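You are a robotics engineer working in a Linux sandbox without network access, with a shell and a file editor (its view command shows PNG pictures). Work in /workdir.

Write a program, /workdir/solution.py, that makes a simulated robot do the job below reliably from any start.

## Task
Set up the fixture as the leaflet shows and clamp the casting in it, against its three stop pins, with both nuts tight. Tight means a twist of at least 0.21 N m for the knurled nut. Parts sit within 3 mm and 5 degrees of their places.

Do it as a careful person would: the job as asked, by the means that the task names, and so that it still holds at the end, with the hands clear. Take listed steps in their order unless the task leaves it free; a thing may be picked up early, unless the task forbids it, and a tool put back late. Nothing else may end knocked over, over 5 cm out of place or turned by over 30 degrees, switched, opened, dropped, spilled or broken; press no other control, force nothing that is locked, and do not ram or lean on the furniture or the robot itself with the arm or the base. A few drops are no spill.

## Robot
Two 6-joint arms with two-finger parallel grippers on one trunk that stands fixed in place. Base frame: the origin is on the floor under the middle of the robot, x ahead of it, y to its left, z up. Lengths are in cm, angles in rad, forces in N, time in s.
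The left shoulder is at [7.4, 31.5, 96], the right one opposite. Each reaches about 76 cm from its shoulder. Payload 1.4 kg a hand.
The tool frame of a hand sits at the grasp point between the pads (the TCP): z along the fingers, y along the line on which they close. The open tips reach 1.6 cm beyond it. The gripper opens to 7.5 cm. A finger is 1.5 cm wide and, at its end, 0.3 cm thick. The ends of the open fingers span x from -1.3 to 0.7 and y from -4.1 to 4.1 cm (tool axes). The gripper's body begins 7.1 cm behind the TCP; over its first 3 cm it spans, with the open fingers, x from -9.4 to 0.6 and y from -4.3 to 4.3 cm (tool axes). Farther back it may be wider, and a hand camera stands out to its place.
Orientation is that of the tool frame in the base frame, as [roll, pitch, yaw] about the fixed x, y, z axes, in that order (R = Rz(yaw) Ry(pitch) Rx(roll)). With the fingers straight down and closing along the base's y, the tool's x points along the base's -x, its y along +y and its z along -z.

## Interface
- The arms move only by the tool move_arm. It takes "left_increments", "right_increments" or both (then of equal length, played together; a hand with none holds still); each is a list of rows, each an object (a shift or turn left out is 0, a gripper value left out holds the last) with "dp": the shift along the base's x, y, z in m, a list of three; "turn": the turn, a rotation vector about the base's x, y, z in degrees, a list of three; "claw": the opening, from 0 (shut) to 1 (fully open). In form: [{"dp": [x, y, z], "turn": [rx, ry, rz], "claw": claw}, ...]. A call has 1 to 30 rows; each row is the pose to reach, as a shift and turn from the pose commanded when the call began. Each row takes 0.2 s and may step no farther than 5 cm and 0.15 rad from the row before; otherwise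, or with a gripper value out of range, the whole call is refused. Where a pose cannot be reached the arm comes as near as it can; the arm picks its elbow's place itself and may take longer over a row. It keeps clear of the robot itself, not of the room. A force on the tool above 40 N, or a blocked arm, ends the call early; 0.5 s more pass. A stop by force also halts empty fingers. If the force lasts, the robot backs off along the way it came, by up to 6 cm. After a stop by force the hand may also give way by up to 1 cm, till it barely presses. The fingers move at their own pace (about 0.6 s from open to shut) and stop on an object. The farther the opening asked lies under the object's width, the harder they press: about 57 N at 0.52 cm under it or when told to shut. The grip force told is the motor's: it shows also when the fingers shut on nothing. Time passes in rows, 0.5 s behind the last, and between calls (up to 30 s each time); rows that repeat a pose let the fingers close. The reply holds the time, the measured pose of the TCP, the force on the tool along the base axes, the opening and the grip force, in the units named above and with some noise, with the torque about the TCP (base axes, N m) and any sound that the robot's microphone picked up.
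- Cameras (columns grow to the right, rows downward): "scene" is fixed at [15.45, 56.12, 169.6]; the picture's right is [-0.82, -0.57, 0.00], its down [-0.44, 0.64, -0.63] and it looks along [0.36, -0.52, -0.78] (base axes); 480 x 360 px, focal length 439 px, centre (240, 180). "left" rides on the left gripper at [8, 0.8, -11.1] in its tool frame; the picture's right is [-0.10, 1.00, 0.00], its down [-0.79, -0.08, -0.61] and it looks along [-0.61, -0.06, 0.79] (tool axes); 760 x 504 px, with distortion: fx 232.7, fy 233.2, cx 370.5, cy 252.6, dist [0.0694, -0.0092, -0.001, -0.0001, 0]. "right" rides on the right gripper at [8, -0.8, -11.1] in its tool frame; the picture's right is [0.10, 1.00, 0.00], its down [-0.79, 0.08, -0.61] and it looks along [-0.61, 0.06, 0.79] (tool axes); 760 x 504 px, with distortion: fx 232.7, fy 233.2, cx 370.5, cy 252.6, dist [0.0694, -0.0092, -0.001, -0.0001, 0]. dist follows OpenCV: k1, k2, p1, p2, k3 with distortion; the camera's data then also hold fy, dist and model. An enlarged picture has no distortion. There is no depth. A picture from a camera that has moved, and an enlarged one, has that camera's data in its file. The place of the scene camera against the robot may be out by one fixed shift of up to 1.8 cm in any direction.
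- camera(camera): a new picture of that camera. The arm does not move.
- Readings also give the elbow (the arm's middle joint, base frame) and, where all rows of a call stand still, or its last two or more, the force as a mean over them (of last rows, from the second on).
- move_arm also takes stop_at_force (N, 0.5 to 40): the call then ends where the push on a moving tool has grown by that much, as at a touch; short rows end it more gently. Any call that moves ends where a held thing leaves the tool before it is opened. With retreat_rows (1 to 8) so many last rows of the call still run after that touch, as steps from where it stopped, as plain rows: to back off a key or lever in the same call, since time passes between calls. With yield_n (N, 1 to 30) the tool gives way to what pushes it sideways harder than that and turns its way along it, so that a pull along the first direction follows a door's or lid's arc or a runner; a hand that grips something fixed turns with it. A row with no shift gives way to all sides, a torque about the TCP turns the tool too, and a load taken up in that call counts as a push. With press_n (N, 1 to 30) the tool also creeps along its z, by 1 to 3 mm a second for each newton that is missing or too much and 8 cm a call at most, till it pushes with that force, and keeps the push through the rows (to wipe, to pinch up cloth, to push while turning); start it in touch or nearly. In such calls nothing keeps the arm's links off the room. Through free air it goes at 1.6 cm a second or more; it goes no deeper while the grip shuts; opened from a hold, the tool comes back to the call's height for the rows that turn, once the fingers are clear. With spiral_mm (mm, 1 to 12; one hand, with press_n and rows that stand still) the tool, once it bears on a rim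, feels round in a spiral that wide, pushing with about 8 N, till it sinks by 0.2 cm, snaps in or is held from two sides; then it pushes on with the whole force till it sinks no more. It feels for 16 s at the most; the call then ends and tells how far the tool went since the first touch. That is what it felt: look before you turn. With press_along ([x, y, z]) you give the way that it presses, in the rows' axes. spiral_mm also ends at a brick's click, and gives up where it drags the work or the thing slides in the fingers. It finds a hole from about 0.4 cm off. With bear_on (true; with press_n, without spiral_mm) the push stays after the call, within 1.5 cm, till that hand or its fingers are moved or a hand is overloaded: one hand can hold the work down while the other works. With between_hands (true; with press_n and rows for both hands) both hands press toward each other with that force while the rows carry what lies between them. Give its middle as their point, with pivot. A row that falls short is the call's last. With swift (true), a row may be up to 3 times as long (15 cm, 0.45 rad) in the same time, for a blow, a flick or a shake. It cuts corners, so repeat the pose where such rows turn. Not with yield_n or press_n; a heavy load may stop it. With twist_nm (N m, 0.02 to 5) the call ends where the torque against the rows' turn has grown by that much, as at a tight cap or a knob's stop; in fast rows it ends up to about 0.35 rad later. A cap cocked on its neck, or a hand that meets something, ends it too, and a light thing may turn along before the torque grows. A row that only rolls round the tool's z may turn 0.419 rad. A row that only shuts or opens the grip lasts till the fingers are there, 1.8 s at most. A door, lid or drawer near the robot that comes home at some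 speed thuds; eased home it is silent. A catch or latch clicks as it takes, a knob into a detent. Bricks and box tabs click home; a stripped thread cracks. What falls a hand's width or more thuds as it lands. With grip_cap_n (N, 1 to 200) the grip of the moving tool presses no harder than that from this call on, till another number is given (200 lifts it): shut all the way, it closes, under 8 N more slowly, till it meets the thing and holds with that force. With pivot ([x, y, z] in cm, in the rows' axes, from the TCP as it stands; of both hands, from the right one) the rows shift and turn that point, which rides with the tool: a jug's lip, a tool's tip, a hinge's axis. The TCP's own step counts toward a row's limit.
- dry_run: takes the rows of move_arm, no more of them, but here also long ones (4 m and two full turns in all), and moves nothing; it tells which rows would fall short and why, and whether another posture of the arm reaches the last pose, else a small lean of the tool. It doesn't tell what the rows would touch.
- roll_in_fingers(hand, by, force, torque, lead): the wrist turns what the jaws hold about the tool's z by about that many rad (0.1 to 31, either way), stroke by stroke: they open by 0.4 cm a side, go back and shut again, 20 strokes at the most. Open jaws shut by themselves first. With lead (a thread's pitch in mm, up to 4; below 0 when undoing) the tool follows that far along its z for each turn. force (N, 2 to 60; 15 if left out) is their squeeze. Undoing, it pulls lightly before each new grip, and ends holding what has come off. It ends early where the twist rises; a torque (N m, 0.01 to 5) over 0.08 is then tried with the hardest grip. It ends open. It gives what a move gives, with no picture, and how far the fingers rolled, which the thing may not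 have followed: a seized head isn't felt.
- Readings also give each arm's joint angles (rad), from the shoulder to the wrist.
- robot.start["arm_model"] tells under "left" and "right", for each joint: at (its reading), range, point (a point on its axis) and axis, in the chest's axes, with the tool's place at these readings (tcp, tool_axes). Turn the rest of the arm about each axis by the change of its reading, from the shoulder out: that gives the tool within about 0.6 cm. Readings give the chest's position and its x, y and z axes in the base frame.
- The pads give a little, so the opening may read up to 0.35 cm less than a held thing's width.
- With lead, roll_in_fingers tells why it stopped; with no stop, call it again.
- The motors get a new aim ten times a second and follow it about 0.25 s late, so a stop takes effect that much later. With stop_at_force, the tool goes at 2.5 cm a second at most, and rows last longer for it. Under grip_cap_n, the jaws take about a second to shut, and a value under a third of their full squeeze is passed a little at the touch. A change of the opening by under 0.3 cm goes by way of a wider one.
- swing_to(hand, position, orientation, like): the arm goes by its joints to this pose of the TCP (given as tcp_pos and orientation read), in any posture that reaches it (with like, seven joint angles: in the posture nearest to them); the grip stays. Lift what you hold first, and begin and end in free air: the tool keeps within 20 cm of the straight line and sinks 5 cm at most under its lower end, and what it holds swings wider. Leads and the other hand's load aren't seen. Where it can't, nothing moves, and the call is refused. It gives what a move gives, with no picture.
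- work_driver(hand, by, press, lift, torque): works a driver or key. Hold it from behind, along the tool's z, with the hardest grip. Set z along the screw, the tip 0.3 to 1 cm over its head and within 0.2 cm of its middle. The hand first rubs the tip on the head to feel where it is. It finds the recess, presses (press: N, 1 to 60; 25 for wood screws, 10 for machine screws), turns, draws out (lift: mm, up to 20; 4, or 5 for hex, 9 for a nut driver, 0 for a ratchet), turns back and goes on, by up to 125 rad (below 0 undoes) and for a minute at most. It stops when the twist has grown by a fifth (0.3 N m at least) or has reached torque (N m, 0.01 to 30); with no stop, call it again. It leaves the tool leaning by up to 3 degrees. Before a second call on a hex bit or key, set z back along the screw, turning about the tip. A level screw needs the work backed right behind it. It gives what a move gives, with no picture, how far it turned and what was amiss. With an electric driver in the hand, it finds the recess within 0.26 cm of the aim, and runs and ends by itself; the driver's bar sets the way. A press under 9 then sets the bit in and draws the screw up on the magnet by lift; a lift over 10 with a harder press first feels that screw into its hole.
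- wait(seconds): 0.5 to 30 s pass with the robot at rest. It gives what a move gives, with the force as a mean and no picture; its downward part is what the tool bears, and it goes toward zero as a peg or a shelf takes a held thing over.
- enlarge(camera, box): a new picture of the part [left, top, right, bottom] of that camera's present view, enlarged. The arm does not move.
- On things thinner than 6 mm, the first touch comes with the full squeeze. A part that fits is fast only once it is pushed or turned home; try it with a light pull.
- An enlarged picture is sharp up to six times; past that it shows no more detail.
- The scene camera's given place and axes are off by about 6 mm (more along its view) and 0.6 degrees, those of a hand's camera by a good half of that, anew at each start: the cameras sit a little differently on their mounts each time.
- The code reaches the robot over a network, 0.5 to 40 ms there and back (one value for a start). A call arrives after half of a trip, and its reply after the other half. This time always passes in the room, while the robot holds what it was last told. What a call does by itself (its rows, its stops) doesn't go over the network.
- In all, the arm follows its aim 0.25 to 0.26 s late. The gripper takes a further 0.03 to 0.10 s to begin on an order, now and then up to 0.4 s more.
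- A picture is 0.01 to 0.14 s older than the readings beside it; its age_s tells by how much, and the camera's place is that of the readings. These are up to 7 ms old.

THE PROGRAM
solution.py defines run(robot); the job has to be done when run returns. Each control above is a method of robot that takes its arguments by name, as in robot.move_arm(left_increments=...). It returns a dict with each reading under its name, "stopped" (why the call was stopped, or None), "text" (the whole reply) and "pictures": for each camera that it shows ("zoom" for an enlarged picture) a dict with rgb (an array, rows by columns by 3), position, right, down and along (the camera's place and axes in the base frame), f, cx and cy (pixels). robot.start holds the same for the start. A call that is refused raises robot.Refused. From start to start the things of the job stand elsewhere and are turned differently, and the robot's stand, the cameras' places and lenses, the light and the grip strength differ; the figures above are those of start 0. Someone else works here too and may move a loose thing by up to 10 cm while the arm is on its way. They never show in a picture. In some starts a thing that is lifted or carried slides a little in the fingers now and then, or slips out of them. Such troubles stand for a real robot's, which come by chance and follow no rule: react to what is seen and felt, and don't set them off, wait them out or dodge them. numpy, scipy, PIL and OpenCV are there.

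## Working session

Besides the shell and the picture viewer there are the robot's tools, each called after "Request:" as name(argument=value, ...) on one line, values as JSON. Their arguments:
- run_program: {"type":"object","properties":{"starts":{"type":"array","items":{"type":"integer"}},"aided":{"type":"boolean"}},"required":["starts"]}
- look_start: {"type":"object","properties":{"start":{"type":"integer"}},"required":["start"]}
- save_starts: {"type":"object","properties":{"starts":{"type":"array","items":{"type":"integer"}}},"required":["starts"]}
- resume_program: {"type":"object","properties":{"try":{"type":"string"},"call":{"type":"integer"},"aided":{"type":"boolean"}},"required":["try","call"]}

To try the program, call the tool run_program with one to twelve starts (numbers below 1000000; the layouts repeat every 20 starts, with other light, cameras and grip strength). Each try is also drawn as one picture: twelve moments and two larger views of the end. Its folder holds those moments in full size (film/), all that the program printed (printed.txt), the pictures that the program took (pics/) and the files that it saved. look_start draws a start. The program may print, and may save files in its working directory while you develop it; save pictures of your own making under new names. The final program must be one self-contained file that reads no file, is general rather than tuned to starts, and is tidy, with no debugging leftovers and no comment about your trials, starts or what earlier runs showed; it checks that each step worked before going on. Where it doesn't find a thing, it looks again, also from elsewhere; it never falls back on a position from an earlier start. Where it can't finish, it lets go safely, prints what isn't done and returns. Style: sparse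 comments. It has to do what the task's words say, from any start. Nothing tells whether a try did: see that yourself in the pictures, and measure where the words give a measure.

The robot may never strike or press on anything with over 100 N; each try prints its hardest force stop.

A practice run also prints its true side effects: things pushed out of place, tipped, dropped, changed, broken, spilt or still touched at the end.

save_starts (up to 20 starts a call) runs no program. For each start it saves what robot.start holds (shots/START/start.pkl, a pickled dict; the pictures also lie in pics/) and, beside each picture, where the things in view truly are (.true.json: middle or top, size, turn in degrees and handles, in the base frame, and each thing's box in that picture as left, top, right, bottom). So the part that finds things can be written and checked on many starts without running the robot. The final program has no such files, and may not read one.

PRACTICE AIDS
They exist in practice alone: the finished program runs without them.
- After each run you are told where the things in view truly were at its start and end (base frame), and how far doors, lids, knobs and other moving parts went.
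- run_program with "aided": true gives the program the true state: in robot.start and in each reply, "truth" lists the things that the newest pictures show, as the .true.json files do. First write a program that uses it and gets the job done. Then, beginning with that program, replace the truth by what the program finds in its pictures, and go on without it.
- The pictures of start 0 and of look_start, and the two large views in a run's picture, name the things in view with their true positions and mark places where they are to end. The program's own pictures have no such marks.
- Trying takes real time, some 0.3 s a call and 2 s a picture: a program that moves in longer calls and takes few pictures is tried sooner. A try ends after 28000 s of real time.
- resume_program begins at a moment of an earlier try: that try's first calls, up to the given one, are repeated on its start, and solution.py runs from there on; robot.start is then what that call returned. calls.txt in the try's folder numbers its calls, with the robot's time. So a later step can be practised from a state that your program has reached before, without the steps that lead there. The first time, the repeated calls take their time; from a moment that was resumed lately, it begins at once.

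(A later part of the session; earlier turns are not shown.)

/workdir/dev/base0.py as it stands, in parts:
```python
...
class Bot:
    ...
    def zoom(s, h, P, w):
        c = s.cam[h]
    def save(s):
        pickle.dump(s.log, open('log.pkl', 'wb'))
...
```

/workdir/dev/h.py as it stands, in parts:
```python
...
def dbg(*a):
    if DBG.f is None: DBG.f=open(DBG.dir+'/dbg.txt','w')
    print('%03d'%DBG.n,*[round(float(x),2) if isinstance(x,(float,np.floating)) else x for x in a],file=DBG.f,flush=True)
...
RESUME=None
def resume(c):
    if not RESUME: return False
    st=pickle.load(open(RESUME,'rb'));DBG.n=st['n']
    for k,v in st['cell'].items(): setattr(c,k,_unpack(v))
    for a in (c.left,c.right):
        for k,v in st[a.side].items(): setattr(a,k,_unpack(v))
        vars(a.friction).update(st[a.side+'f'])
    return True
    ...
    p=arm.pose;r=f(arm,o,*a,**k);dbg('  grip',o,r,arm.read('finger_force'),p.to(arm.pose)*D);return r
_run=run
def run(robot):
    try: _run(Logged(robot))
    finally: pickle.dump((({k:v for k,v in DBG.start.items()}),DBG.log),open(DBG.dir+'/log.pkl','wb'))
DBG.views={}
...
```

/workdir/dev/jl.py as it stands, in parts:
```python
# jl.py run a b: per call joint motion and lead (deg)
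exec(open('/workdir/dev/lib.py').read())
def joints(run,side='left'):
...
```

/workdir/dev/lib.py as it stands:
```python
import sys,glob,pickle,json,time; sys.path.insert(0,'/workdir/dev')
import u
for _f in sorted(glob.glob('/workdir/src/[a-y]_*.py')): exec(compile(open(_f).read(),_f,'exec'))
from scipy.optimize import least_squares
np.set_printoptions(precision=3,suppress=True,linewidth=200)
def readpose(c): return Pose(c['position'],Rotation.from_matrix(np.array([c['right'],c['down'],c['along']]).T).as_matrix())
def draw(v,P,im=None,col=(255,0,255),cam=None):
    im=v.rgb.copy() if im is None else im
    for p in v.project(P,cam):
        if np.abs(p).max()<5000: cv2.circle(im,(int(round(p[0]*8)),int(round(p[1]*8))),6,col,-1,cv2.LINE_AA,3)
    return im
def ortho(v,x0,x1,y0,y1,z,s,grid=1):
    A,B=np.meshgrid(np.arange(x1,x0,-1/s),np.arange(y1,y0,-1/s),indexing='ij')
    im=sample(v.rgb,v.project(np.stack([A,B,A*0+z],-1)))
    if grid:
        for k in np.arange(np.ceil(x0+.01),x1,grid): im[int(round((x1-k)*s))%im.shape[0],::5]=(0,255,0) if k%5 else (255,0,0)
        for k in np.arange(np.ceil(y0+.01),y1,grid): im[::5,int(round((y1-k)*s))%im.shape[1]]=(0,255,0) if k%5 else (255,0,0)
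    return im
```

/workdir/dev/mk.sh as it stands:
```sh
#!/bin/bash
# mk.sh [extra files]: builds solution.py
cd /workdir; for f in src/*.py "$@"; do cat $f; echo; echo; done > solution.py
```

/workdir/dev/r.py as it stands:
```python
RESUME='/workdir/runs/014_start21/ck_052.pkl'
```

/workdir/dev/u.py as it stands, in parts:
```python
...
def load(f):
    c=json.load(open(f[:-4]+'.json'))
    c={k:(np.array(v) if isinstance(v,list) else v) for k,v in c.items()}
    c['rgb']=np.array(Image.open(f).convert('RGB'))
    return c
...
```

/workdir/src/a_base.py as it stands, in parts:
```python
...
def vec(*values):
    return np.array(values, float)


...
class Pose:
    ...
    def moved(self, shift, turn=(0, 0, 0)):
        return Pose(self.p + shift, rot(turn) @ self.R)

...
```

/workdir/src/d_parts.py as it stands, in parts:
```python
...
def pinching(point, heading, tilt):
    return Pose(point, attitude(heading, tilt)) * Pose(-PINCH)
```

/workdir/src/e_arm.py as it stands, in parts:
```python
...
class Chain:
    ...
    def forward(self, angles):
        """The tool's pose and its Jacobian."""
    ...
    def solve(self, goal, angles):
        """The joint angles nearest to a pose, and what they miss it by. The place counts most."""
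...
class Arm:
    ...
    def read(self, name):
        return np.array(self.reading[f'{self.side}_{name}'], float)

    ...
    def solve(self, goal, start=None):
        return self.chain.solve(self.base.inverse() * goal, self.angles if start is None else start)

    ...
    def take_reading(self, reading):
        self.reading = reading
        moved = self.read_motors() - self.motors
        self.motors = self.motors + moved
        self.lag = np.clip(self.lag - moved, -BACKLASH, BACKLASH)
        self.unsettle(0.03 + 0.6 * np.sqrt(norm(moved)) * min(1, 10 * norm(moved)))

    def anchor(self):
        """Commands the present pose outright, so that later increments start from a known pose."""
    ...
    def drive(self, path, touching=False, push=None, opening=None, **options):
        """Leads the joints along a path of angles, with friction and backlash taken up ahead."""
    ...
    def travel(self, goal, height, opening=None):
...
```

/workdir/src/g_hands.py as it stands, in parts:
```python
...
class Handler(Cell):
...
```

```bash
cd /workdir; cat runs/016_start21/dbg.txt | cut -c1-230; tail -5 runs/016_start21/printed.txt; sed -n '52,66p' runs/016_start21/calls.txt
```

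```text
053   travel l [-0.16 -0.10 -0.23 -0.21  0.37 -0.10] elb 1.58 fr [-0.14 -0.05 -0.24  0.12 -0.03 -0.06] [ 0.22  0.85  0.50  0.57  0.33  0.19]
060 travel [ 0.13  0.57  1.58  0.52  1.65  0.08] v [ 0.10  0.09  0.08  0.07  0.06  0.05] u [-0.04 -0.04 -0.04 -0.03 -0.02 -0.02] read [ 0.00 -0.01  0.01]
069 joint 1 -4 v [-0.09 -0.08 -0.08 -0.07 -0.06 -0.04] u [-0.00 -0.00 -0.00 -0.00 -0.00 -0.00] read [-0.01  0.00 -0.02]
078 joint 1 4 v [ 0.17  0.05  0.05  0.04  0.03  0.03] u [-0.01 -0.01 -0.01 -0.01 -0.01 -0.01] read [ 0.04 -0.03  0.01]
087 joint 2 -6 v [-0.10 -0.08 -0.08 -0.07 -0.06 -0.04] u [-0.01 -0.01 -0.01 -0.01 -0.01 -0.00] read [-0.02  0.00 -0.01]
096 joint 2 6 v [ 0.22  0.05  0.05  0.04  0.03  0.02] u [-0.02 -0.01 -0.01 -0.01 -0.01 -0.01] read [ 0.01 -0.05  0.02]
105 joint 3 -8 v [-0.04 -0.03 -0.03 -0.03 -0.02 -0.02] u [-0.01 -0.01 -0.01 -0.01 -0.01 -0.01] read [ 0.00  0.00 -0.01]
114 joint 3 8 v [-0.04 -0.04 -0.03 -0.03 -0.03 -0.02] u [-0.02 -0.02 -0.01 -0.01 -0.01 -0.01] read [ 0.00  0.00 -0.01]
123 joint 0 5 v [ 0.02  0.02  0.02  0.02  0.01  0.01] u [ 0.02  0.02  0.02  0.02  0.02  0.01] read [ 0.01  0.00  0.00]
125   go [-0.10  0.01 -0.08  0.02  0.09  0.00] F [ 0.70  0.10  1.40]
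132 z -3 [ 0.00  2.56  2.94 -5.61  0.00 -0.00] v [ 0.09  0.08  0.07  0.06  0.05  0.04] u [ 0.00 -0.00  0.00  0.01  0.01  0.00] read [ 0.01  0.00  0.01]
134   go [-0.09  0.03 -0.22  0.05  0.26 -0.00] F [-0.70 -0.30 -1.30]
141 z 3 [-0.09 -2.66 -3.40  5.81  0.01 -0.00] v [-0.10 -0.09 -0.08 -0.07 -0.06 -0.05] u [-0.00  0.00  0.00  0.00  0.00 -0.00] read [-0.01  0.01 -0.01]
143   travel l [-0.30  0.02 -1.40  0.27  1.93 -0.00] elb 0.62 fr [-0.05  0.16 -0.35  0.14 -0.03 -0.06] [ 0.26  0.72  0.44  0.50  0.33  0.19]
150 travel [ 0.11  1.06  0.62  1.17  1.61  0.07] v [-0.01 -0.00 -0.00 -0.00 -0.00 -0.00] u [-0.04 -0.04 -0.03 -0.03 -0.02 -0.02] read [-0.01 -0.01  0.01]
159 joint 1 -4 v [-0.05 -0.04 -0.04 -0.03 -0.03 -0.02] u [-0.01 -0.01 -0.01 -0.01 -0.01 -0.00] read [ 0.02  0.05  0.01]
168 joint 1 4 v [ 0.10  0.08  0.08  0.07  0.06  0.04] u [-0.00 -0.00 -0.00 -0.00 -0.00 -0.00] read [ 0.00  0.00  0.02]
177 joint 2 -6 v [ 0.01  0.00  0.00  0.00  0.00  0.00] u [ 0.00 -0.00 -0.00 -0.00 -0.00 -0.00] read [ 0.01  0.02  0.01]
186 joint 2 6 v [ 0.25  0.09  0.08  0.07  0.06  0.05] u [ 0.00 -0.00 -0.00 -0.00 -0.00  0.00] read [ 0.01  0.04  0.04]
195 joint 3 -8 v [-0.09 -0.09 -0.07 -0.06 -0.05 -0.04] u [-0.01 -0.01 -0.01 -0.01 -0.01 -0.00] read [-0.01  0.00 -0.01]
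204 joint 3 8 v [ 0.20  0.00  0.00  0.00  0.00  0.00] u [-0.00 -0.00 -0.00 -0.00 -0.00 -0.00] read [ 0.02  0.02 -0.02]
213 joint 0 5 v [-0.03 -0.02 -0.02 -0.02 -0.01 -0.01] u [ 0.02  0.02  0.02  0.02  0.02  0.01] read [ 0.00  0.01  0.00]
215   go [-0.33  0.05 -0.86  0.24  1.26  0.00] F [ 3.50 -0.10  0.60]
222 z -3 [-0.02 -1.87  8.68 -8.07  0.01 -0.00] v [ 0.07  0.07  0.06  0.05  0.04  0.03] u [ 0.02  0.02  0.01  0.01  0.01  0.01] read [ 0.01  0.00  0.01]
224   go [ 0.24 -0.03  1.01 -0.23 -1.21 -0.00] F [-1.70 -1.10 -0.80]
231 z 3 [-0.09  2.17 -8.91  7.95 -0.01  0.00] v [-0.04 -0.04 -0.04 -0.03 -0.03 -0.02] u [ 0.00  0.00  0.00  0.00  0.00  0.00] read [ 0.00  0.00 -0.01]
52 83.1 s enlarge
53 88.0 s move_arm
54 88.0 s enlarge
55 88.2 s enlarge
56 88.4 s enlarge
57 88.6 s enlarge
58 88.8 s enlarge
59 89.2 s enlarge
60 90.0 s enlarge
61 91.2 s wait
62 92.4 s move_arm
63 92.4 s enlarge
64 92.6 s enlarge
65 92.8 s enlarge
66 93.0 s enlarge
```

```bash
cd /workdir; cat > /tmp/a.py <<'E'
exec(open('/workdir/dev/lib.py').read())
exec(open('/workdir/dev/h.py').read().split('_run=run')[0])
d='/workdir/runs/014_start21'
start,log=pickle.load(open(d+'/log.pkl','rb'))
class R: pass
r=R();r.start=start
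c=Handler(r);RESUME=d+'/ck_052.pkl';resume(c);arm=c.left
arm.chain.low[2]=0
a=arm.aim
for i in (52,54):
  p0=arm.chain.forward(a)[0]
  for row in log[i][1]['left_increments']:
    p=p0.moved(np.array(row['dp'])*100,np.radians(row['turn']));a,m=arm.chain.solve(p,a);print(p.p,np.degrees(a),round(m,3))
  print(np.degrees(log[i][2]['left_joint angles']), log[i][2]['text'][:200].replace('\n',' | '))
E
python3 /tmp/a.py
```

```text
[52.58 -5.13 83.19] [37.16 63.10 44.16 44.15 89.91 -2.05] 0.0
[52.59 -5.05 85.49] [37.08 62.70 39.72 48.99 89.86 -2.12] 0.0
[52.40 -4.81 86.16] [37.00 65.13 32.98 54.96 89.82 -2.18] 0.0
[52.44 -4.80 88.45] [36.96 67.18 23.78 61.74 89.77 -2.21] 0.0
[54.16 -1.71 89.53] [33.59 65.92 23.77 63.04 90.16 -2.23] 0.0
[ 55.58   1.47  90.02] [30.22 65.26 23.76 64.33 90.41 -2.24] 0.0
[ 56.73   4.68  89.99] [26.85 65.13 23.75 65.62 90.47 -2.26] 0.0
[ 57.66   7.93  89.98] [23.48 65.01 23.74 66.91 90.53 -2.28] 0.0
[ 58.39  11.20  89.97] [20.11 64.88 23.73 68.21 90.59 -2.30] 0.0
[ 58.91  14.48  89.98] [16.74 64.76 23.72 69.50 90.65 -2.32] 0.0
[ 59.22  17.76  89.99] [13.37 64.63 23.71 70.79 90.71 -2.33] 0.0
[ 59.33  21.02  90.01] [10.00 64.51 23.70 72.08 90.77 -2.35] 0.0
[ 59.25  24.25  90.05] [ 6.63 64.38 23.69 73.38 90.83 -2.37] 0.0
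[ 58.96  27.43  90.09] [ 3.26 64.26 23.68 74.67 90.89 -2.39] 0.0
[ 59.15  27.38  87.81] [ 3.31 63.30 30.82 69.01 90.89 -2.36] 0.0
[ 58.85  27.36  84.46] [ 3.35 65.35 34.27 65.85 90.89 -2.34] 0.0
[ 58.82  27.32  82.60] [ 3.39 66.42 36.38 63.35 90.89 -2.31] 0.0
[ 58.81  27.29  80.75] [ 3.43 67.96 37.51 61.34 90.89 -2.29] 0.0
[ 58.81  27.29  80.75] [ 3.43 67.96 37.51 61.34 90.89 -2.29] 0.0
[ 3.50 66.58  0.00 39.30 60.62 90.99 -2.12] t: 93.3 | left_tcp_pos: [58.68, 27.25, 81.11] | left_orientation: [3.115, 0.234, 3.042] | left_wrist_force: [-11.7, 1.3, 0.3] | left_torque: [-0.01, -0.05, -0.01] | left_gripper_width: 3.85 | left_finger_force: 0
[ 59.48  27.46  80.18] [ 3.04 73.80 27.15 66.33 90.32 -2.55] 0.0
[ 60.86  27.40  79.71] [ 2.95 76.16 23.64 64.82 90.01 -2.70] 0.0
[ 60.86  27.39  79.20] [ 2.96 76.73 23.64 64.43 90.02 -2.69] 0.0
[ 60.86  27.38  78.69] [ 2.97 77.29 23.64 64.03 90.02 -2.68] 0.0
[ 60.86  27.38  78.69] [ 2.97 77.29 23.64 64.03 90.02 -2.68] 0.0
[ 3.21 77.69  0.00 24.01 64.29 90.30 -2.41] t: 95.4 | left_tcp_pos: [60.48, 27.21, 78.19] | left_orientation: [3.126, 0.244, 3.042] | left_wrist_force: [3.5, -0.4, 0.3] | left_torque: [0.02, 0.08, 0.0] | left_gripper_width: 3.85 | left_finger_force: 0.1 | le
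```

```bash
cd /workdir; cat > dev/x3.py <<'E'
def run(robot):
    c=Handler(robot);arm=c.left;resume(c)
    s,log=pickle.load(open('/workdir/runs/014_start21/log.pkl','rb'))
    def track(tag,dts=(0,.15,.15,.15,.15,.3,.8)):
        ims=[];t0=time.process_time()
        for dt in dts:
            time.sleep(dt);r=robot.enlarge(camera='left',box=[220,20,520,218]);ims.append((r['pictures']['zoom']['rgb'],r['pictures']['zoom']['position']))
        def red(i):
            i=i.astype(float);m=(i[...,0]>1.3*i[...,2]+10)&(i[...,1]>1.3*i[...,2]+10);return np.array(np.nonzero(m)).mean(1) if m.any() else np.zeros(2)
        s=np.array([red(i)-red(ims[-1][0]) for i,_ in ims[:-1]])/2.53/233*57.3
        dbg(tag,np.degrees(arm.motors),'v',s[:,0],'read',np.array([np.array(i[1])-ims[-1][1] for i in ims[:-1]])[:,2],'F',arm.read('wrist_force'))
        arm.take_reading(robot.wait(seconds=.5))
    arm.take_reading(robot.move_arm(**log[52][1]));track('exact',(0,)+(.06,)*14+(.8,))
    arm.adrift=True;arm.anchor();track('anchor')
    home=arm.angles
    for d,n in (((0,0,-14,14,0,0),4),((0,0,0,0,0,0),4),((0,0,-8,8,0,0),2),((0,0,0,0,0,0),2),((0,5,-14,6,0,0),2),((0,0,0,0,0,0),2),((0,5,-14,6,0,0),8),((0,0,0,0,0,0),8)):
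        arm.drive(list(np.linspace(arm.angles,home+np.radians(d),n+1)[1:]));track('%s %d'%(d,n))
E
dev/mk.sh dev/x3.py dev/h.py dev/r.py
```

```text
(no output)
```

Request:
resume_program(try="014_start21", call=52)

```text
start 21: the program ran to its end; ended at 133 s after 99 calls; force stops 0; side effects: none; picture: runs/017_start21/film.png
truly, at the start (base frame, cm): rest pad middle [53.3, 31.7, 76.0], turned -90.0 degrees; rest pad middle [53.3, 22.7, 76.0], turned -90.0 degrees; rest pad middle [58.7, 27.2, 76.0], turned -90.0 degrees; stop pin middle [58.7, 31.7, 77.3], turned -90.0 degrees; stop pin middle [58.8, 18.3, 77.3], turned -90.0 degrees; stop pin middle [53.3, 18.3, 77.3], turned -90.0 degrees; heel post middle [53.3, 27.2, 77.1], turned -90.0 degrees; heel post middle [58.7, 22.8, 77.1], turned -90.0 degrees; master casting middle [51.5, -24.6, 76.3], turned -96.0 degrees; strap clamp middle [55.9, -38.0, 76.2], turned -96.0 degrees; thick washer middle [53.4, 39.5, 76.1], turned -90.0 degrees; strap clamp middle [56.4, -43.2, 76.2], turned -83.0 degrees; thick washer middle [58.6, 39.5, 76.1], turned -90.0 degrees; knurled nut middle [38.4, 16.5, 74.9], turned -114.0 degrees; knurled nut middle [45.2, 22.1, 74.9], turned -111.0 degrees
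truly, at the end (base frame, cm): rest pad middle [52.0, -6.0, 76.0], turned -129.0 degrees; rest pad middle [55.9, 3.5, 76.0], turned -94.0 degrees; rest pad middle [58.7, 27.2, 76.0], turned -90.0 degrees; stop pin middle [58.7, 31.7, 77.3], turned -90.0 degrees; stop pin middle [58.8, 18.3, 77.3], turned -90.0 degrees; stop pin middle [53.3, 18.3, 77.3], turned -90.0 degrees; heel post middle [53.3, 27.2, 77.1], turned -90.0 degrees; heel post middle [58.7, 22.8, 77.1], turned -90.0 degrees; master casting middle [51.5, -24.6, 76.3], turned -96.0 degrees; strap clamp middle [55.9, -38.0, 76.2], turned -96.0 degrees; thick washer middle [53.4, 39.5, 76.1], turned -90.0 degrees; strap clamp middle [56.4, -43.2, 76.2], turned -83.0 degrees; thick washer middle [58.6, 39.5, 76.1], turned -90.0 degrees; knurled nut middle [38.4, 16.5, 74.9], turned -114.0 degrees; knurled nut middle [45.2, 22.1, 74.9], turned -111.0 degrees
```

```bash
cd /workdir; cat runs/017_start21/dbg.txt | cut -c1-330; tail -5 runs/017_start21/printed.txt
```

```text
069 exact [ 3.38 67.39 38.22 60.79 90.99 -2.12] v [ 3.47  3.30  2.99  2.43  1.61  0.42  0.07  0.06  0.06  0.05  0.05  0.05  0.05  0.03  0.03] read [ 0.00 -0.09 -0.15 -0.16 -0.13 -0.02 -0.01 -0.01 -0.01 -0.01 -0.01 -0.01  0.00  0.00  0.00] F [-10.10   0.40  -0.80]
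078 anchor [ 3.50 67.75 37.02 61.63 91.10 -2.12] v [-0.10 -0.02 -0.02 -0.01 -0.02 -0.01] read [ 0.09  0.01  0.00  0.00  0.00  0.00] F [-4.50  1.10 -1.20]
087 (0, 0, -14, 14, 0, 0) 4 [ 3.35 68.11 22.57 76.10 91.09 -2.18] v [-14.52 -11.01 -10.33  -9.11  -5.32  -0.91] read [ 0.27  0.20  0.08  0.12  0.10  0.05] F [ 7.10 -0.40  0.00]
096 (0, 0, 0, 0, 0, 0) 4 [ 3.48 64.91 40.51 59.19 91.11 -2.12] v [-38.03 -38.03   9.39   8.37   5.91   0.49] read [-0.24 -0.18 -0.10 -0.14 -0.14 -0.02] F [-9.30  1.10 -1.20]
105 (0, 0, -8, 8, 0, 0) 2 [ 3.42 69.77 27.58 71.18 91.09 -2.17] v [-7.18 -6.34 -3.17 -0.48 -0.03 -0.02] read [ 0.05  0.14  0.11  0.03  0.00  0.00] F [ 4.60 -0.50 -0.20]
114 (0, 0, 0, 0, 0, 0) 2 [ 3.49 65.02 41.08 58.99 91.10 -2.12] v [ 8.16  7.08  4.59  1.62  0.51  0.01] read [-0.14 -0.11 -0.10 -0.06  0.01 -0.01] F [-11.50   0.50  -1.30]
123 (0, 5, -14, 6, 0, 0) 2 [ 3.50 74.31 23.91 67.93 91.10 -2.12] v [-15.38 -15.16 -17.00 -15.14 -11.33  -5.74] read [-0.07 -0.42  0.11  0.16  0.14  0.15] F [ 7.20 -0.10 -1.50]
132 (0, 0, 0, 0, 0, 0) 2 [ 3.52 66.21 38.82 59.61 91.09 -2.12] v [-38.58 -38.58  10.15   8.88   7.43   2.71] read [-0.47 -0.17 -0.13 -0.12 -0.12 -0.13] F [-9.30  0.50 -1.80]
141 (0, 5, -14, 6, 0, 0) 8 [ 3.58 72.02 25.11 66.02 91.11 -2.12] v [-1.88 -1.74 -1.32 -1.31 -0.47 -0.03] read [ 0.09  0.12  0.09  0.03  0.01  0.00] F [-0.60 -0.30  0.70]
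150 (0, 0, 0, 0, 0, 0) 8 [ 3.50 66.77 39.00 60.90 91.10 -2.12] v [ 3.15  2.15  0.38  0.08  0.06  0.04] read [ 0.01 -0.14 -0.01  0.00  0.00  0.00] F [-9.90  0.80 -0.80]
```

```bash
cd /workdir; cat > dev/x3.py <<'E'
def run(robot):
    c=Handler(robot);arm=c.left;resume(c)
    def track(tag,dts=(0,1.8)):
        ims=[];t0=time.process_time()
        for dt in dts:
            time.sleep(dt);r=robot.enlarge(camera='left',box=[170,0,570,265]);ims.append((r['pictures']['zoom']['rgb'],r['pictures']['zoom']['position']))
        def red(i):
            i=i.astype(float);m=(i[...,0]>1.3*i[...,2]+10)&(i[...,1]>1.3*i[...,2]+10);m[:,:250]=0;return np.array(np.nonzero(m)).mean(1) if m.any() else np.zeros(2)
        s=np.array([red(i)-red(ims[-1][0]) for i,_ in ims[:-1]])/1.9/233*57.3
        dbg(tag,'aim',np.degrees(arm.aim[1:4]),np.degrees(arm.motors[1:4]),'v',s[:,0],'read',np.array([np.array(i[1])-ims[-1][1] for i in ims[:-1]])[:,2],'F',arm.read('wrist_force'))
        arm.take_reading(robot.wait(seconds=.5))
    arm.travel(pinching(vec(5,27,7),0,22),11);track('home')
    home=arm.angles
    for e,n in ((40,2),(36,2),(33,2),(30,2),(28,2),(26,2),(23,2),(23,16)):
        d=np.radians(e)-home[2]
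        for goal in (home+d*vec(0,-.4,1,-.6,0,0),home):
            arm.drive(list(np.linspace(arm.angles,goal,n+1)[1:]));track('%d %d'%(e,n))
    d=np.radians(25)-home[2];arm.drive(list(np.linspace(arm.angles,home+d*vec(0,-.4,1,-.6,0,0),12)[1:]));track('out');home=arm.angles
    for k,dd in ((1,-4),(3,-6),(0,3)):
        for goal in (home+np.radians(dd)*np.eye(6)[k],home):
            arm.drive(list(np.linspace(arm.angles,goal,3)[1:]));track('j%d'%k)
E
dev/mk.sh dev/x3.py dev/h.py dev/r.py
```

```text
(no output)
```

Request:
resume_program(try="014_start21", call=52)

```text
start 21: the program ran to its end; ended at 191 s after 96 calls; force stops 0; side effects: none; picture: runs/018_start21/film.png
truly, at the start (base frame, cm): rest pad middle [53.3, 31.7, 76.0], turned -90.0 degrees; rest pad middle [53.3, 22.7, 76.0], turned -90.0 degrees; rest pad middle [58.7, 27.2, 76.0], turned -90.0 degrees; stop pin middle [58.7, 31.7, 77.3], turned -90.0 degrees; stop pin middle [58.8, 18.3, 77.3], turned -90.0 degrees; stop pin middle [53.3, 18.3, 77.3], turned -90.0 degrees; heel post middle [53.3, 27.2, 77.1], turned -90.0 degrees; heel post middle [58.7, 22.8, 77.1], turned -90.0 degrees; master casting middle [51.5, -24.6, 76.3], turned -96.0 degrees; strap clamp middle [55.9, -38.0, 76.2], turned -96.0 degrees; thick washer middle [53.4, 39.5, 76.1], turned -90.0 degrees; strap clamp middle [56.4, -43.2, 76.2], turned -83.0 degrees; thick washer middle [58.6, 39.5, 76.1], turned -90.0 degrees; knurled nut middle [38.4, 16.5, 74.9], turned -114.0 degrees; knurled nut middle [45.2, 22.1, 74.9], turned -111.0 degrees
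truly, at the end (base frame, cm): rest pad middle [52.0, -6.0, 76.0], turned -129.0 degrees; rest pad middle [55.9, 3.5, 76.0], turned -94.0 degrees; rest pad middle [58.7, 27.2, 76.0], turned -90.0 degrees; stop pin middle [58.7, 31.7, 77.3], turned -90.0 degrees; stop pin middle [58.8, 18.3, 77.3], turned -90.0 degrees; stop pin middle [53.3, 18.3, 77.3], turned -90.0 degrees; heel post middle [53.3, 27.2, 77.1], turned -90.0 degrees; heel post middle [58.7, 22.8, 77.1], turned -90.0 degrees; master casting middle [51.5, -24.6, 76.3], turned -96.0 degrees; strap clamp middle [55.9, -38.0, 76.2], turned -96.0 degrees; thick washer middle [53.4, 39.5, 76.1], turned -90.0 degrees; strap clamp middle [56.4, -43.2, 76.2], turned -83.0 degrees; thick washer middle [58.6, 39.5, 76.1], turned -90.0 degrees; knurled nut middle [38.4, 16.5, 74.9], turned -114.0 degrees; knurled nut middle [45.2, 22.1, 74.9], turned -111.0 degrees
```

```bash
cd /workdir; cat runs/018_start21/dbg.txt | cut -c1-330; tail -5 runs/018_start21/printed.txt; grep -E "travel|reg|again" runs/014_start0/dbg.txt | sed -n '/^17[2-9]/,/^193/p' | cut -c1-120
```

```text
053   travel l [-0.21 -0.12 -0.22 -0.20  0.64 -0.11] elb 1.08 fr [-0.14 -0.02 -0.27  0.16 -0.02 -0.08] [ 0.22  0.87  0.48  0.54  0.33  0.19]
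055 home aim [ 51.87  61.99  48.09] [ 50.88  61.84  48.08] v [-0.10] read [ 0.02] F [ 1.60 -0.30  1.40]
059 40 2 aim [ 59.85  40.79  60.99] [ 58.46  41.27  59.79] v [-0.73] read [ 0.03] F [ 3.30  0.00  1.80]
063 40 2 aim [ 50.10  62.08  47.74] [ 51.37  63.40  47.71] v [ 0.27] read [-0.02] F [-0.10 -0.20 -2.10]
067 36 2 aim [ 61.58  36.81  63.54] [ 61.30  36.29  63.96] v [-7.04] read [ 0.09] F [ 3.80 -0.80  0.60]
071 36 2 aim [ 49.76  61.97  47.76] [ 50.26  63.17  46.98] v [ 5.62] read [ 0.08] F [ 1.50 -1.00 -0.90]
075 33 2 aim [ 62.62  33.97  65.19] [ 62.78  33.78  65.98] v [-10.30] read [ 0.10] F [ 7.00 -1.60  1.10]
079 33 2 aim [ 49.94  61.86  47.86] [ 50.16  62.59  47.07] v [ 8.50] read [ 0.01] F [-2.30  0.40 -1.30]
083 30 2 aim [ 63.65  31.02  66.86] [ 62.89  33.11  66.59] v [-10.78] read [-0.03] F [ 1.00 -0.40  0.40]
087 30 2 aim [ 50.22  61.73  48.00] [ 49.28  63.92  46.62] v [ 12.86] read [-0.26] F [-4.70  0.40 -2.20]
091 28 2 aim [ 64.58  28.76  68.04] [ 64.78  28.60  69.01] v [-17.48] read [ 0.55] F [-7.10  1.20 -1.20]
095 28 2 aim [ 50.40  61.65  48.08] [ 49.75  62.38  46.93] v [ 15.22] read [-0.39] F [-4.00  0.10  0.10]
099 26 2 aim [ 65.20  26.82  69.20] [ 65.52  28.44  69.39] v [-16.27] read [ 0.18] F [ 6.30 -0.80  1.50]
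103 26 2 aim [ 50.51  61.54  48.08] [ 50.20  62.22  46.80] v [ 14.68] read [-0.29] F [ 1.30  1.00  0.80]
107 23 2 aim [ 66.38  23.62  71.01] [ 65.24  26.72  70.19] v [-11.97] read [ 0.59] F [ 5.30 -0.80  1.20]
111 23 2 aim [ 50.77  61.41  48.22] [ 50.38  62.07  46.90] v [ 11.17] read [-0.08] F [ 0.80  0.30 -0.40]
115 23 16 aim [ 66.74  23.40  71.18] [ 65.60  24.67  70.27] v [-7.08] read [ 0.29] F [ 4.60 -1.10  1.50]
119 23 16 aim [ 51.08  61.36  48.39] [ 52.23  60.51  49.20] v [-0.01] read [ 0.00] F [ 5.70 -0.80  0.80]
123 out aim [ 65.97  25.44  69.97] [ 66.90  23.89  71.30] v [-15.11] read [ 0.28] F [ 6.20 -1.10  1.30]
127 j1 aim [ 62.70  24.15  71.30] [ 63.91  24.72  71.02] v [ 0.03] read [-0.01] F [ 4.70 -0.50 -0.30]
131 j1 aim [ 67.53  24.11  71.28] [ 66.10  24.31  71.44] v [-0.96] read [ 0.17] F [ 1.80 -0.60  1.20]
135 j3 aim [ 67.70  23.84  65.08] [ 69.20  21.42  67.60] v [-8.82] read [ 0.42] F [ 1.40 -0.20 -1.00]
139 j3 aim [ 66.46  24.51  71.45] [ 64.74  28.42  69.06] v [ 6.63] read [-0.10] F [-10.00   1.00  -1.90]
143 j0 aim [ 67.61  23.89  71.62] [ 67.72  22.57  72.48] v [-2.70] read [ 0.13] F [ 3.50 -1.00  1.80]
147 j0 aim [ 66.62  24.45  70.88] [ 65.89  26.40  70.06] v [ 0.07] read [ 0.02] F [ 2.70 -0.20  0.00]
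172  reg l True 0.97 286 [ 0.05  0.04  0.02 -0.02 -0.01  0.08]
173   travel l [-0.08 -0.17  0.08 -0.36  0.14 -0.36] elb 1.89 fr [-0.09 -0.23 -0.19  0.05 -0.02 -0.12] [ 0.24  0.93  0.4
174  again heel post True 0.80* 0.43 0.29 [ 0.11  0.44 -0.41  0.73  0.39  0.00]
176  again heel post True 0.76* [ 0.02 -0.08  0.03  0.02 -0.13 -0.00]
181   travel l [ 0.01 -0.07  0.11  0.11  0.15 -0.01] elb 0.88 fr [-0.06 -0.18 -0.28  0.11 -0.07 -0.01] [ 0.25  0.95  0.3
182  reg l True 0.92 296 [ 0.01 -0.22  0.27 -0.54 -0.07 -0.65]
184  reg l True 0.79 221 [-0.02 -0.00 -0.04  0.05  0.00 -0.00]
192  reg l True 0.84 262 [ 0.06  0.10 -0.06  0.07 -0.06  0.25]
193   travel l [-0.15 -0.07 -0.04  0.21  0.24 -0.19] elb 1.38 fr [-0.03 -0.25 -0.24  0.15  0.00  0.03] [ 0.27  0.97  0.4
```

```bash
cd /workdir; python3 - <<'E'
import pickle,glob,os,numpy as np
from PIL import Image
d='runs/016_start21'
s,log=pickle.load(open(d+'/log.pkl','rb'))
P=sorted(glob.glob(d+'/pics/*zoom.png'),key=lambda f:int(os.path.basename(f).split('_')[0]))
n=sum(1 for l in log if l[0]=='enlarge');P=P[-n:]
G=[P[i:i+7] for i in range(0,n,7)]
sel=[10,13,14,18,19]
m=Image.new('RGB',(len(sel)*280,2*186))
for k,g in enumerate(sel):
    for r,j in enumerate((0,6)): m.paste(Image.open(G[g][j]).resize((280,186)),(280*k,186*r))
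m.save('/tmp/m.png')
for l in log:
    if l[0]=='move_arm': print(np.degrees(l[2]['left_joint angles']).round(1),l[2]['left_tcp_pos'],l[2]['t'])
E
```

```text
[ 7.4 32.9  0.  90.6 29.9 94.4  4.3] [52.66, 24.9, 86.23] 88.0
[ 7.4 28.9  0.  90.8 29.8 94.4  4.3] [53.14, 24.83, 89.27] 92.4
[ 7.5 32.9  0.  90.5 29.9 94.4  4.3] [52.66, 24.81, 86.21] 96.7
[ 7.4 33.   0.  84.8 30.  94.4  4.3] [55.66, 24.54, 89.36] 101.1
[ 7.5 32.9  0.  90.8 30.  94.4  4.3] [52.42, 24.84, 86.09] 105.4
[ 7.4 32.9  0.  90.9 22.3 94.4  4.3] [55.52, 24.55, 87.16] 109.8
[ 7.3 32.9  0.  90.8 30.4 94.4  4.3] [52.3, 24.97, 86.02] 114.1
[12.4 32.8  0.  90.9 30.2 94.2  4.2] [51.72, 20.85, 86.06] 118.4
[12.4 35.4  0.  93.9 24.6 94.2  4.2] [51.79, 20.82, 83.19] 123.0
[12.3 32.7  0.  90.5 30.4 94.2  4.2] [51.9, 20.88, 86.33] 127.5
[ 6.2 60.8  0.  35.4 67.3 92.3  3.8] [58.4, 24.71, 87.93] 134.9
[ 6.2 56.8  0.  35.8 67.2 92.4  3.8] [58.73, 24.7, 91.26] 139.4
[ 6.3 59.4  0.  36.9 66.5 92.4  3.8] [58.36, 24.65, 88.46] 143.7
[ 6.2 60.   0.  30.9 66.6 92.4  3.8] [60.33, 24.46, 90.94] 148.1
[ 6.2 58.5  0.  37.8 65.5 92.4  3.8] [58.59, 24.7, 88.84] 152.3
[ 6.2 58.9  0.  37.8 58.3 92.4  3.8] [61.53, 24.35, 89.14] 156.7
[ 6.2 58.8  0.  37.8 66.1 92.4  3.8] [58.27, 24.69, 88.55] 161.2
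[11.5 59.   0.  37.4 66.4 92.2  3.7] [57.57, 19.9, 88.59] 165.6
[11.5 57.1  0.  46.1 58.4 92.2  3.7] [57.87, 19.84, 86.41] 170.1
[11.4 59.3  0.  37.2 66.3 92.2  3.7] [57.67, 19.95, 88.43] 174.6
```

View /tmp/m.png

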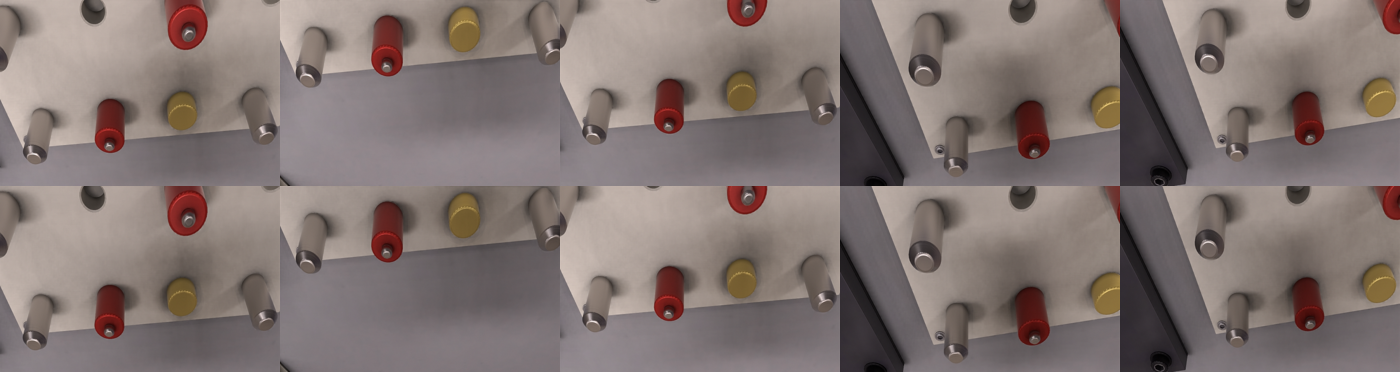

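```bash
cd /workdir; grep -E "PLAN|travel" runs/014_start0/dbg.txt | cut -c1-110 | sed -n 6,40p; python3 - <<'E'
import pickle,numpy as np
s,log=pickle.load(open('runs/014_start0/log.pkl','rb'))
print([(i+1,round(l[2]['left_joint angles'][3],2)) for i,l in enumerate(log) if l[0]=='move_arm' and l[2]['left_joint angles'][3]<0.8])
E
sed -n '/^099/,/^151/p' runs/014_start0/dbg.txt | grep -E "reg|held|lift" | cut -c1-130 | head -40
```

```text
012 PLAN rest pad [ 1.31 22.76 -0.00] [ 3.90  3.50  0.00] h-9 t32 o3.8 m0.80 h-13 t32 o3.8 m0.75 3.4
013   travel l [ 0.13 -0.11 -0.05 -0.08 -0.21 -0.22] elb 1.75 fr [-0.04 -0.05  0.06 -0.13  0.01 -0.06] [ 0.23 
020   travel l [ 0.32  0.01  0.14 -0.05 -0.53 -0.01] elb 1.19 fr [-0.05 -0.07  0.04 -0.20 -0.01 -0.12] [ 0.24 
032 PLAN rest pad [  1.32  31.78   0.00] [ 0.00 -6.00  0.00] h2 t29 o3.8 m0.80 h-38 t29 o3.8 m0.80 3.41
033   travel l [ 0.00  0.01  0.07 -0.05  0.02  0.08] elb 1.71 fr [-0.04 -0.06 -0.01 -0.13  0.04 -0.13] [ 0.24 
041   travel l [ 0.16  0.02  0.17  0.04 -0.28  0.16] elb 0.77 fr [-0.06 -0.04 -0.07 -0.13  0.02 -0.08] [ 0.24 
055 PLAN rest pad [ 6.79 27.28 -0.01] [-3.90  3.50  0.00] h-3 t14 o3.8 m0.63 h-17 t14 o3.8 m0.69 5.63
056   travel l [ 0.06 -0.28 -0.01 -0.23 -0.20 -0.07] elb 0.64 fr [-0.07 -0.24 -0.00 -0.15  0.01 -0.02] [ 0.25 
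063   travel l [ 0.16 -0.00  0.06 -0.03 -0.13  0.07] elb 1.03 fr [-0.10 -0.11 -0.08 -0.08  0.02  0.05] [ 0.23 
078 PLAN stop pin [ 1.31 18.25 -0.01] [ 5.79 -5.50  0.00] h-14 t41 o3.4 m0.80 h-20 t41 o3.4 m0.75 3.55
079   travel l [ 0.04  0.01  0.18  0.02 -0.19 -0.23] elb 1.89 fr [-0.10 -0.19 -0.09 -0.01 -0.03  0.08] [ 0.23 
088   travel l [ 0.15 -0.10  0.10 -0.01 -0.59  0.09] elb 0.9 fr [-0.06 -0.15 -0.10 -0.11  0.01 -0.00] [ 0.25  
099 PLAN stop pin [ 6.83 18.24 -0.01] [ 5.79  7.20  0.00] h-13 t26 o3.4 m0.80 h-9 t26 o2.6 m0.75 2.71
100   travel l [-0.04 -0.02 -0.24  0.01  0.21 -0.07] elb 1.09 fr [-0.05 -0.23 -0.04 -0.18  0.07  0.01] [ 0.26 
108   travel l [ 0.07  0.15  0.20 -0.20 -0.05 -0.14] elb 0.91 fr [-0.13 -0.21 -0.05 -0.04 -0.02 -0.07] [ 0.23 
151 PLAN stop pin [ 6.84 31.77 -0.01] [-2.00 -9.28  0.00] h1 t29 o3.4 m0.80 h-42 t29 o3.4 m0.78 1.97
152   travel l [-0.04 -0.35  0.05  0.05 -0.23 -0.60] elb 1.3 fr [-0.11 -0.26  0.03 -0.05  0.05 -0.00] [ 0.27  
159   travel l [ 0.54  0.21  0.31  0.02 -0.65  0.30] elb 0.76 fr [-0.12 -0.14 -0.09 -0.03 -0.01 -0.09] [ 0.27 
172 PLAN heel post [ 1.36 27.26 -0.01] [ 9.80  3.50  0.00] h-4 t38 o3.8 m0.80 h-10 t38 o3.8 m-0.12 3.99
173   travel l [-0.08 -0.17  0.08 -0.36  0.14 -0.36] elb 1.89 fr [-0.09 -0.23 -0.19  0.05 -0.02 -0.12] [ 0.24 
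181   travel l [ 0.01 -0.07  0.11  0.11  0.15 -0.01] elb 0.88 fr [-0.06 -0.18 -0.28  0.11 -0.07 -0.01] [ 0.25 
192 PLAN heel post [ 6.88 22.74 -0.01] [-9.80  3.50  0.00] h-8 t32 o3.8 m0.80 h-6 t32 o3.8 m0.71 3.66
193   travel l [-0.15 -0.07 -0.04  0.21  0.24 -0.19] elb 1.38 fr [-0.03 -0.25 -0.24  0.15  0.00  0.03] [ 0.27 
200   travel l [ 0.11 -0.00  0.16 -0.04 -0.26  0.07] elb 1.84 fr [-0.04 -0.22 -0.25  0.15  0.10 -0.00] [ 0.26 
[(8, 0.78), (41, 0.77), (56, 0.64), (58, 0.75), (60, 0.75), (61, 0.75), (62, 0.7), (159, 0.76), (161, 0.79), (163, 0.79), (164, 0.8)]
099  reg l True 0.97 209 [-0.02  0.06 -0.06  0.13  0.05  0.04]
109  reg l True 0.88 323 [-0.00 -0.22  0.09 -0.60 -0.01 -0.17]
109  held True 0.58 0.85* 0.56 [ 0.28 -0.00  1.33  0.01 -2.51 -0.01] at [ 6.12  6.70  0.09] 2.57 3.65
111  reg l True 0.83 369 [ 0.07  0.02 -0.04  0.06 -0.19  0.24]
111  held True 0.78* [-0.02 -0.00  0.06  0.14  0.54 -0.07] at [ 5.60  7.17 -0.16] 0.88 3.48
118  reg l True 0.86 405 [ 0.00  0.03 -0.06  0.07  0.01 -0.02]
118  held True 0.77* [-0.00 -0.00  0.02 -0.02  0.26  0.01] at [ 5.72  7.27  0.22] 0.78 3.11
125   lift 1.14 [-0.28  0.20]
126   lift 1.16 [-0.28  0.20]
128  reg l True 0.83 361 [-0.00 -0.03  0.01 -0.05 -0.00  0.01]
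128  held True 0.83* [ 0.01  0.00 -0.01 -0.06 -0.00  0.03] at [ 5.47  7.38 -0.17] 0.88 3.6
128   lift 1.23 [-0.31  0.18]
128   lift 1.23 [-0.31  0.18]
130  reg l True 0.79 388 [-0.02 -0.00 -0.00 -0.00  0.04 -0.01]
130  held True 0.80* [-0.00 -0.00  0.00 -0.01 -0.07  0.00] at [ 6.08  7.14  0.34] 0.36 3.63
137   lift 1.24 [-0.28  0.13]
138   lift 1.25 [-0.26  0.13]
140  reg l True 0.84 379 [ 0.03  0.00  0.00 -0.00 -0.07  0.04]
140  held True 0.79* [-0.00 -0.00  0.01  0.05  0.15 -0.03] at [ 5.67  7.30 -0.17] 0.48 3.75
140   lift 1.32 [-0.21  0.12]
140   lift 1.23 [-0.12  0.10]
142  reg l True 0.82 398 [-0.03  0.00 -0.05 -0.00  0.10 -0.01]
142  held True 0.82* [ 0.01  0.00  0.00 -0.02  0.32  0.01] at [ 5.65  7.32  0.37] 0.96 3.65
145  reg l True 0.84 398 [ 0.01  0.00  0.03  0.02 -0.03 -0.02]
145  held True 0.81* [ 0.00 -0.00 -0.01 -0.00 -0.10  0.00] at [ 5.83  7.21  0.21] 0.53 3.83
146   lift 0.58 [-0.02  0.04]
146   lift 0.58 [-0.02  0.04]
147   lift -0.1 [ 0.10 -0.02]
151  reg l True 0.87 442 [ 0.01  0.01 -0.03  0.05 -0.03 -0.01]
```

```bash
cd /workdir; sed -n '/^108/,/^147/p' runs/014_start0/dbg.txt | grep -vE " reg" | cut -c1-130; sed -n '/^181/,/^192/p' runs/014_start0/dbg.txt | cut -c1-130
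```

```text
108   travel l [ 0.07  0.15  0.20 -0.20 -0.05 -0.14] elb 0.91 fr [-0.13 -0.21 -0.05 -0.04 -0.02 -0.07] [ 0.23  1.01  0.45  0.52  0
109  held True 0.58 0.85* 0.56 [ 0.28 -0.00  1.33  0.01 -2.51 -0.01] at [ 6.12  6.70  0.09] 2.57 3.65
110   go [ 0.25  0.04  0.47  0.01 -0.52  0.40] F [-9.10  3.30 -0.60]
111  held True 0.78* [-0.02 -0.00  0.06  0.14  0.54 -0.07] at [ 5.60  7.17 -0.16] 0.88 3.48
112   nudge [ 0.19  0.03  0.41] -> [ 0.07 -0.09  0.19] [-0.20 -0.60 -0.10]
113   nudge [ 0.07 -0.09  0.19] -> [ 0.06 -0.08 -0.01] [-0.10 -0.50 -0.10]
114   nudge [ 0.06 -0.08 -0.01] -> [ 0.23 -0.05  0.11] [ 0.10 -0.80 -0.60]
115   nudge [ 0.23 -0.05  0.11] -> [-0.08  0.04  0.09] [ 0.20 -0.20 -0.20]
116   nudge [-0.08  0.04  0.09] -> [ 0.11 -0.04 -0.00] [-0.10 -0.60  0.50]
117   nudge [ 0.11 -0.04 -0.00] -> [ 0.07 -0.04 -0.04] [-0.10 -0.50  0.50]
118  held True 0.77* [-0.00 -0.00  0.02 -0.02  0.26  0.01] at [ 5.72  7.27  0.22] 0.78 3.11
119   nudge [ 0.06 -0.07  0.03] -> [ 0.04 -0.08  0.03] [-0.00 -0.70 -0.60]
120   nudge [ 0.04 -0.08  0.03] -> [ 0.07 -0.04  0.06] [ 0.10 -0.80 -1.00]
121   nudge [ 0.07 -0.04  0.06] -> [ 0.06 -0.09 -0.17] [ 0.20 -0.50 -1.00]
122   nudge [ 0.06 -0.09 -0.17] -> [-0.20  0.09 -0.14] [ 0.40 -0.10 -0.20]
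123   nudge [-0.20  0.09 -0.14] -> [ 0.08 -0.04  0.03] [ 0.20 -0.50 -0.10]
124   nudge [ 0.08 -0.04  0.03] -> [ 0.25 -0.15  0.00] [ 0.20 -0.70 -0.30]
125   go [ 0.21 -0.19  0.00 -0.05 -0.64  0.04] F [-1.80  1.50  3.80]
125   lift 1.14 [-0.28  0.20]
126   lift 1.16 [-0.28  0.20]
128  held True 0.83* [ 0.01  0.00 -0.01 -0.06 -0.00  0.03] at [ 5.47  7.38 -0.17] 0.88 3.6
128   lift 1.23 [-0.31  0.18]
128   lift 1.23 [-0.31  0.18]
129   go [-0.19  0.01 -0.08  0.21  0.26 -0.01] F [-6.80  4.00 -2.40]
130  held True 0.80* [-0.00 -0.00  0.00 -0.01 -0.07  0.00] at [ 6.08  7.14  0.34] 0.36 3.63
131   nudge [-0.20  0.04 -0.18] -> [ 0.14 -0.08 -0.00] [ 0.00 -0.40 -0.20]
132   nudge [ 0.14 -0.08 -0.00] -> [-0.13  0.04 -0.08] [ 0.30  0.10 -0.30]
133   nudge [-0.13  0.04 -0.08] -> [ 0.24 -0.11 -0.00] [ 0.00 -0.60 -0.20]
134   nudge [ 0.24 -0.11 -0.00] -> [ 0.05 -0.05  0.08] [ 0.20 -0.30 -0.30]
135   nudge [ 0.05 -0.05  0.08] -> [ 0.07 -0.08  0.05] [ 0.20 -0.30 -0.50]
136   nudge [ 0.07 -0.08  0.05] -> [ 0.06 -0.07  0.04] [ 0.20 -0.30 -0.50]
137   go [ 0.23 -0.11 -0.10 -0.19 -0.39  0.04] F [ 7.50 -3.40  8.20]
137   lift 1.24 [-0.28  0.13]
138   lift 1.25 [-0.26  0.13]
140  held True 0.79* [-0.00 -0.00  0.01  0.05  0.15 -0.03] at [ 5.67  7.30 -0.17] 0.48 3.75
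140   lift 1.32 [-0.21  0.12]
140   lift 1.23 [-0.12  0.10]
141   go [ 0.11 -0.10 -0.18 -0.25 -0.49 -0.03] F [-3.40  1.50 -1.70]
142  held True 0.82* [ 0.01  0.00  0.00 -0.02  0.32  0.01] at [ 5.65  7.32  0.37] 0.96 3.65
143   nudge [ 0.23 -0.14 -0.21] -> [ 0.08 -0.04 -0.02] [-0.10 -0.70 -0.20]
144   nudge [ 0.08 -0.04 -0.02] -> [ 0.04 -0.03 -0.01] [-0.10 -0.70 -0.20]
145  held True 0.81* [ 0.00 -0.00 -0.01 -0.00 -0.10  0.00] at [ 5.83  7.21  0.21] 0.53 3.83
146   go [ 0.00 -0.04  0.57  0.01 -0.19 -0.09] F [ 2.00 -0.50 -1.50]
146   lift 0.58 [-0.02  0.04]
146   lift 0.58 [-0.02  0.04]
147   go [-0.09  0.01  0.20  0.14  0.09 -0.06] F [ 6.00 -3.00  0.50]
181   travel l [ 0.01 -0.07  0.11  0.11  0.15 -0.01] elb 0.88 fr [-0.06 -0.18 -0.28  0.11 -0.07 -0.01] [ 0.25  0.95  0.38  0.43  0
182  reg l True 0.92 296 [ 0.01 -0.22  0.27 -0.54 -0.07 -0.65]
182  held True 0.84* 0.76 0.78 [-0.02 -0.03 -0.10  0.21  2.13 -0.18] at [ 9.71  3.28  1.76] 2.0 -7.23
183   go [-0.01 -0.03  0.07  0.10 -0.41  0.19] F [ 0.90  0.00 -0.80]
184  reg l True 0.79 221 [-0.02 -0.00 -0.04  0.05  0.00 -0.00]
184  held True 0.77* [ 0.04  0.00 -0.04  0.02  0.62 -0.02] at [ 9.68  3.53  0.29] 1.03 -6.74
185   nudge [ 0.12 -0.03 -0.04] -> [-0.03  0.03 -0.10] [-0.00 -0.70  0.40]
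186   go [ 0.10 -0.00 -0.10 -0.11 -0.32  0.07] F [ 5.60 -2.00  0.80]
186   lift 1.25 [-0.13  0.01]
187   lift 0.69 [-0.08 -0.07]
188   go [ 0.01  0.04  0.22 -0.00 -0.11  0.07] F [ 1.00 -1.40  3.90]
188   lift -0.12 [-0.01 -0.04]
188 LIFT -0.12
190   grip 3.8 3.76 0.1 [-0.02  0.05 -0.15  0.05 -0.08  0.07]
191   go [-0.06  0.09 -0.17  0.25  0.33  0.07] F [ 0.20 -0.20 -2.20]
192  reg l True 0.84 262 [ 0.06  0.10 -0.06  0.07 -0.06  0.25]
```

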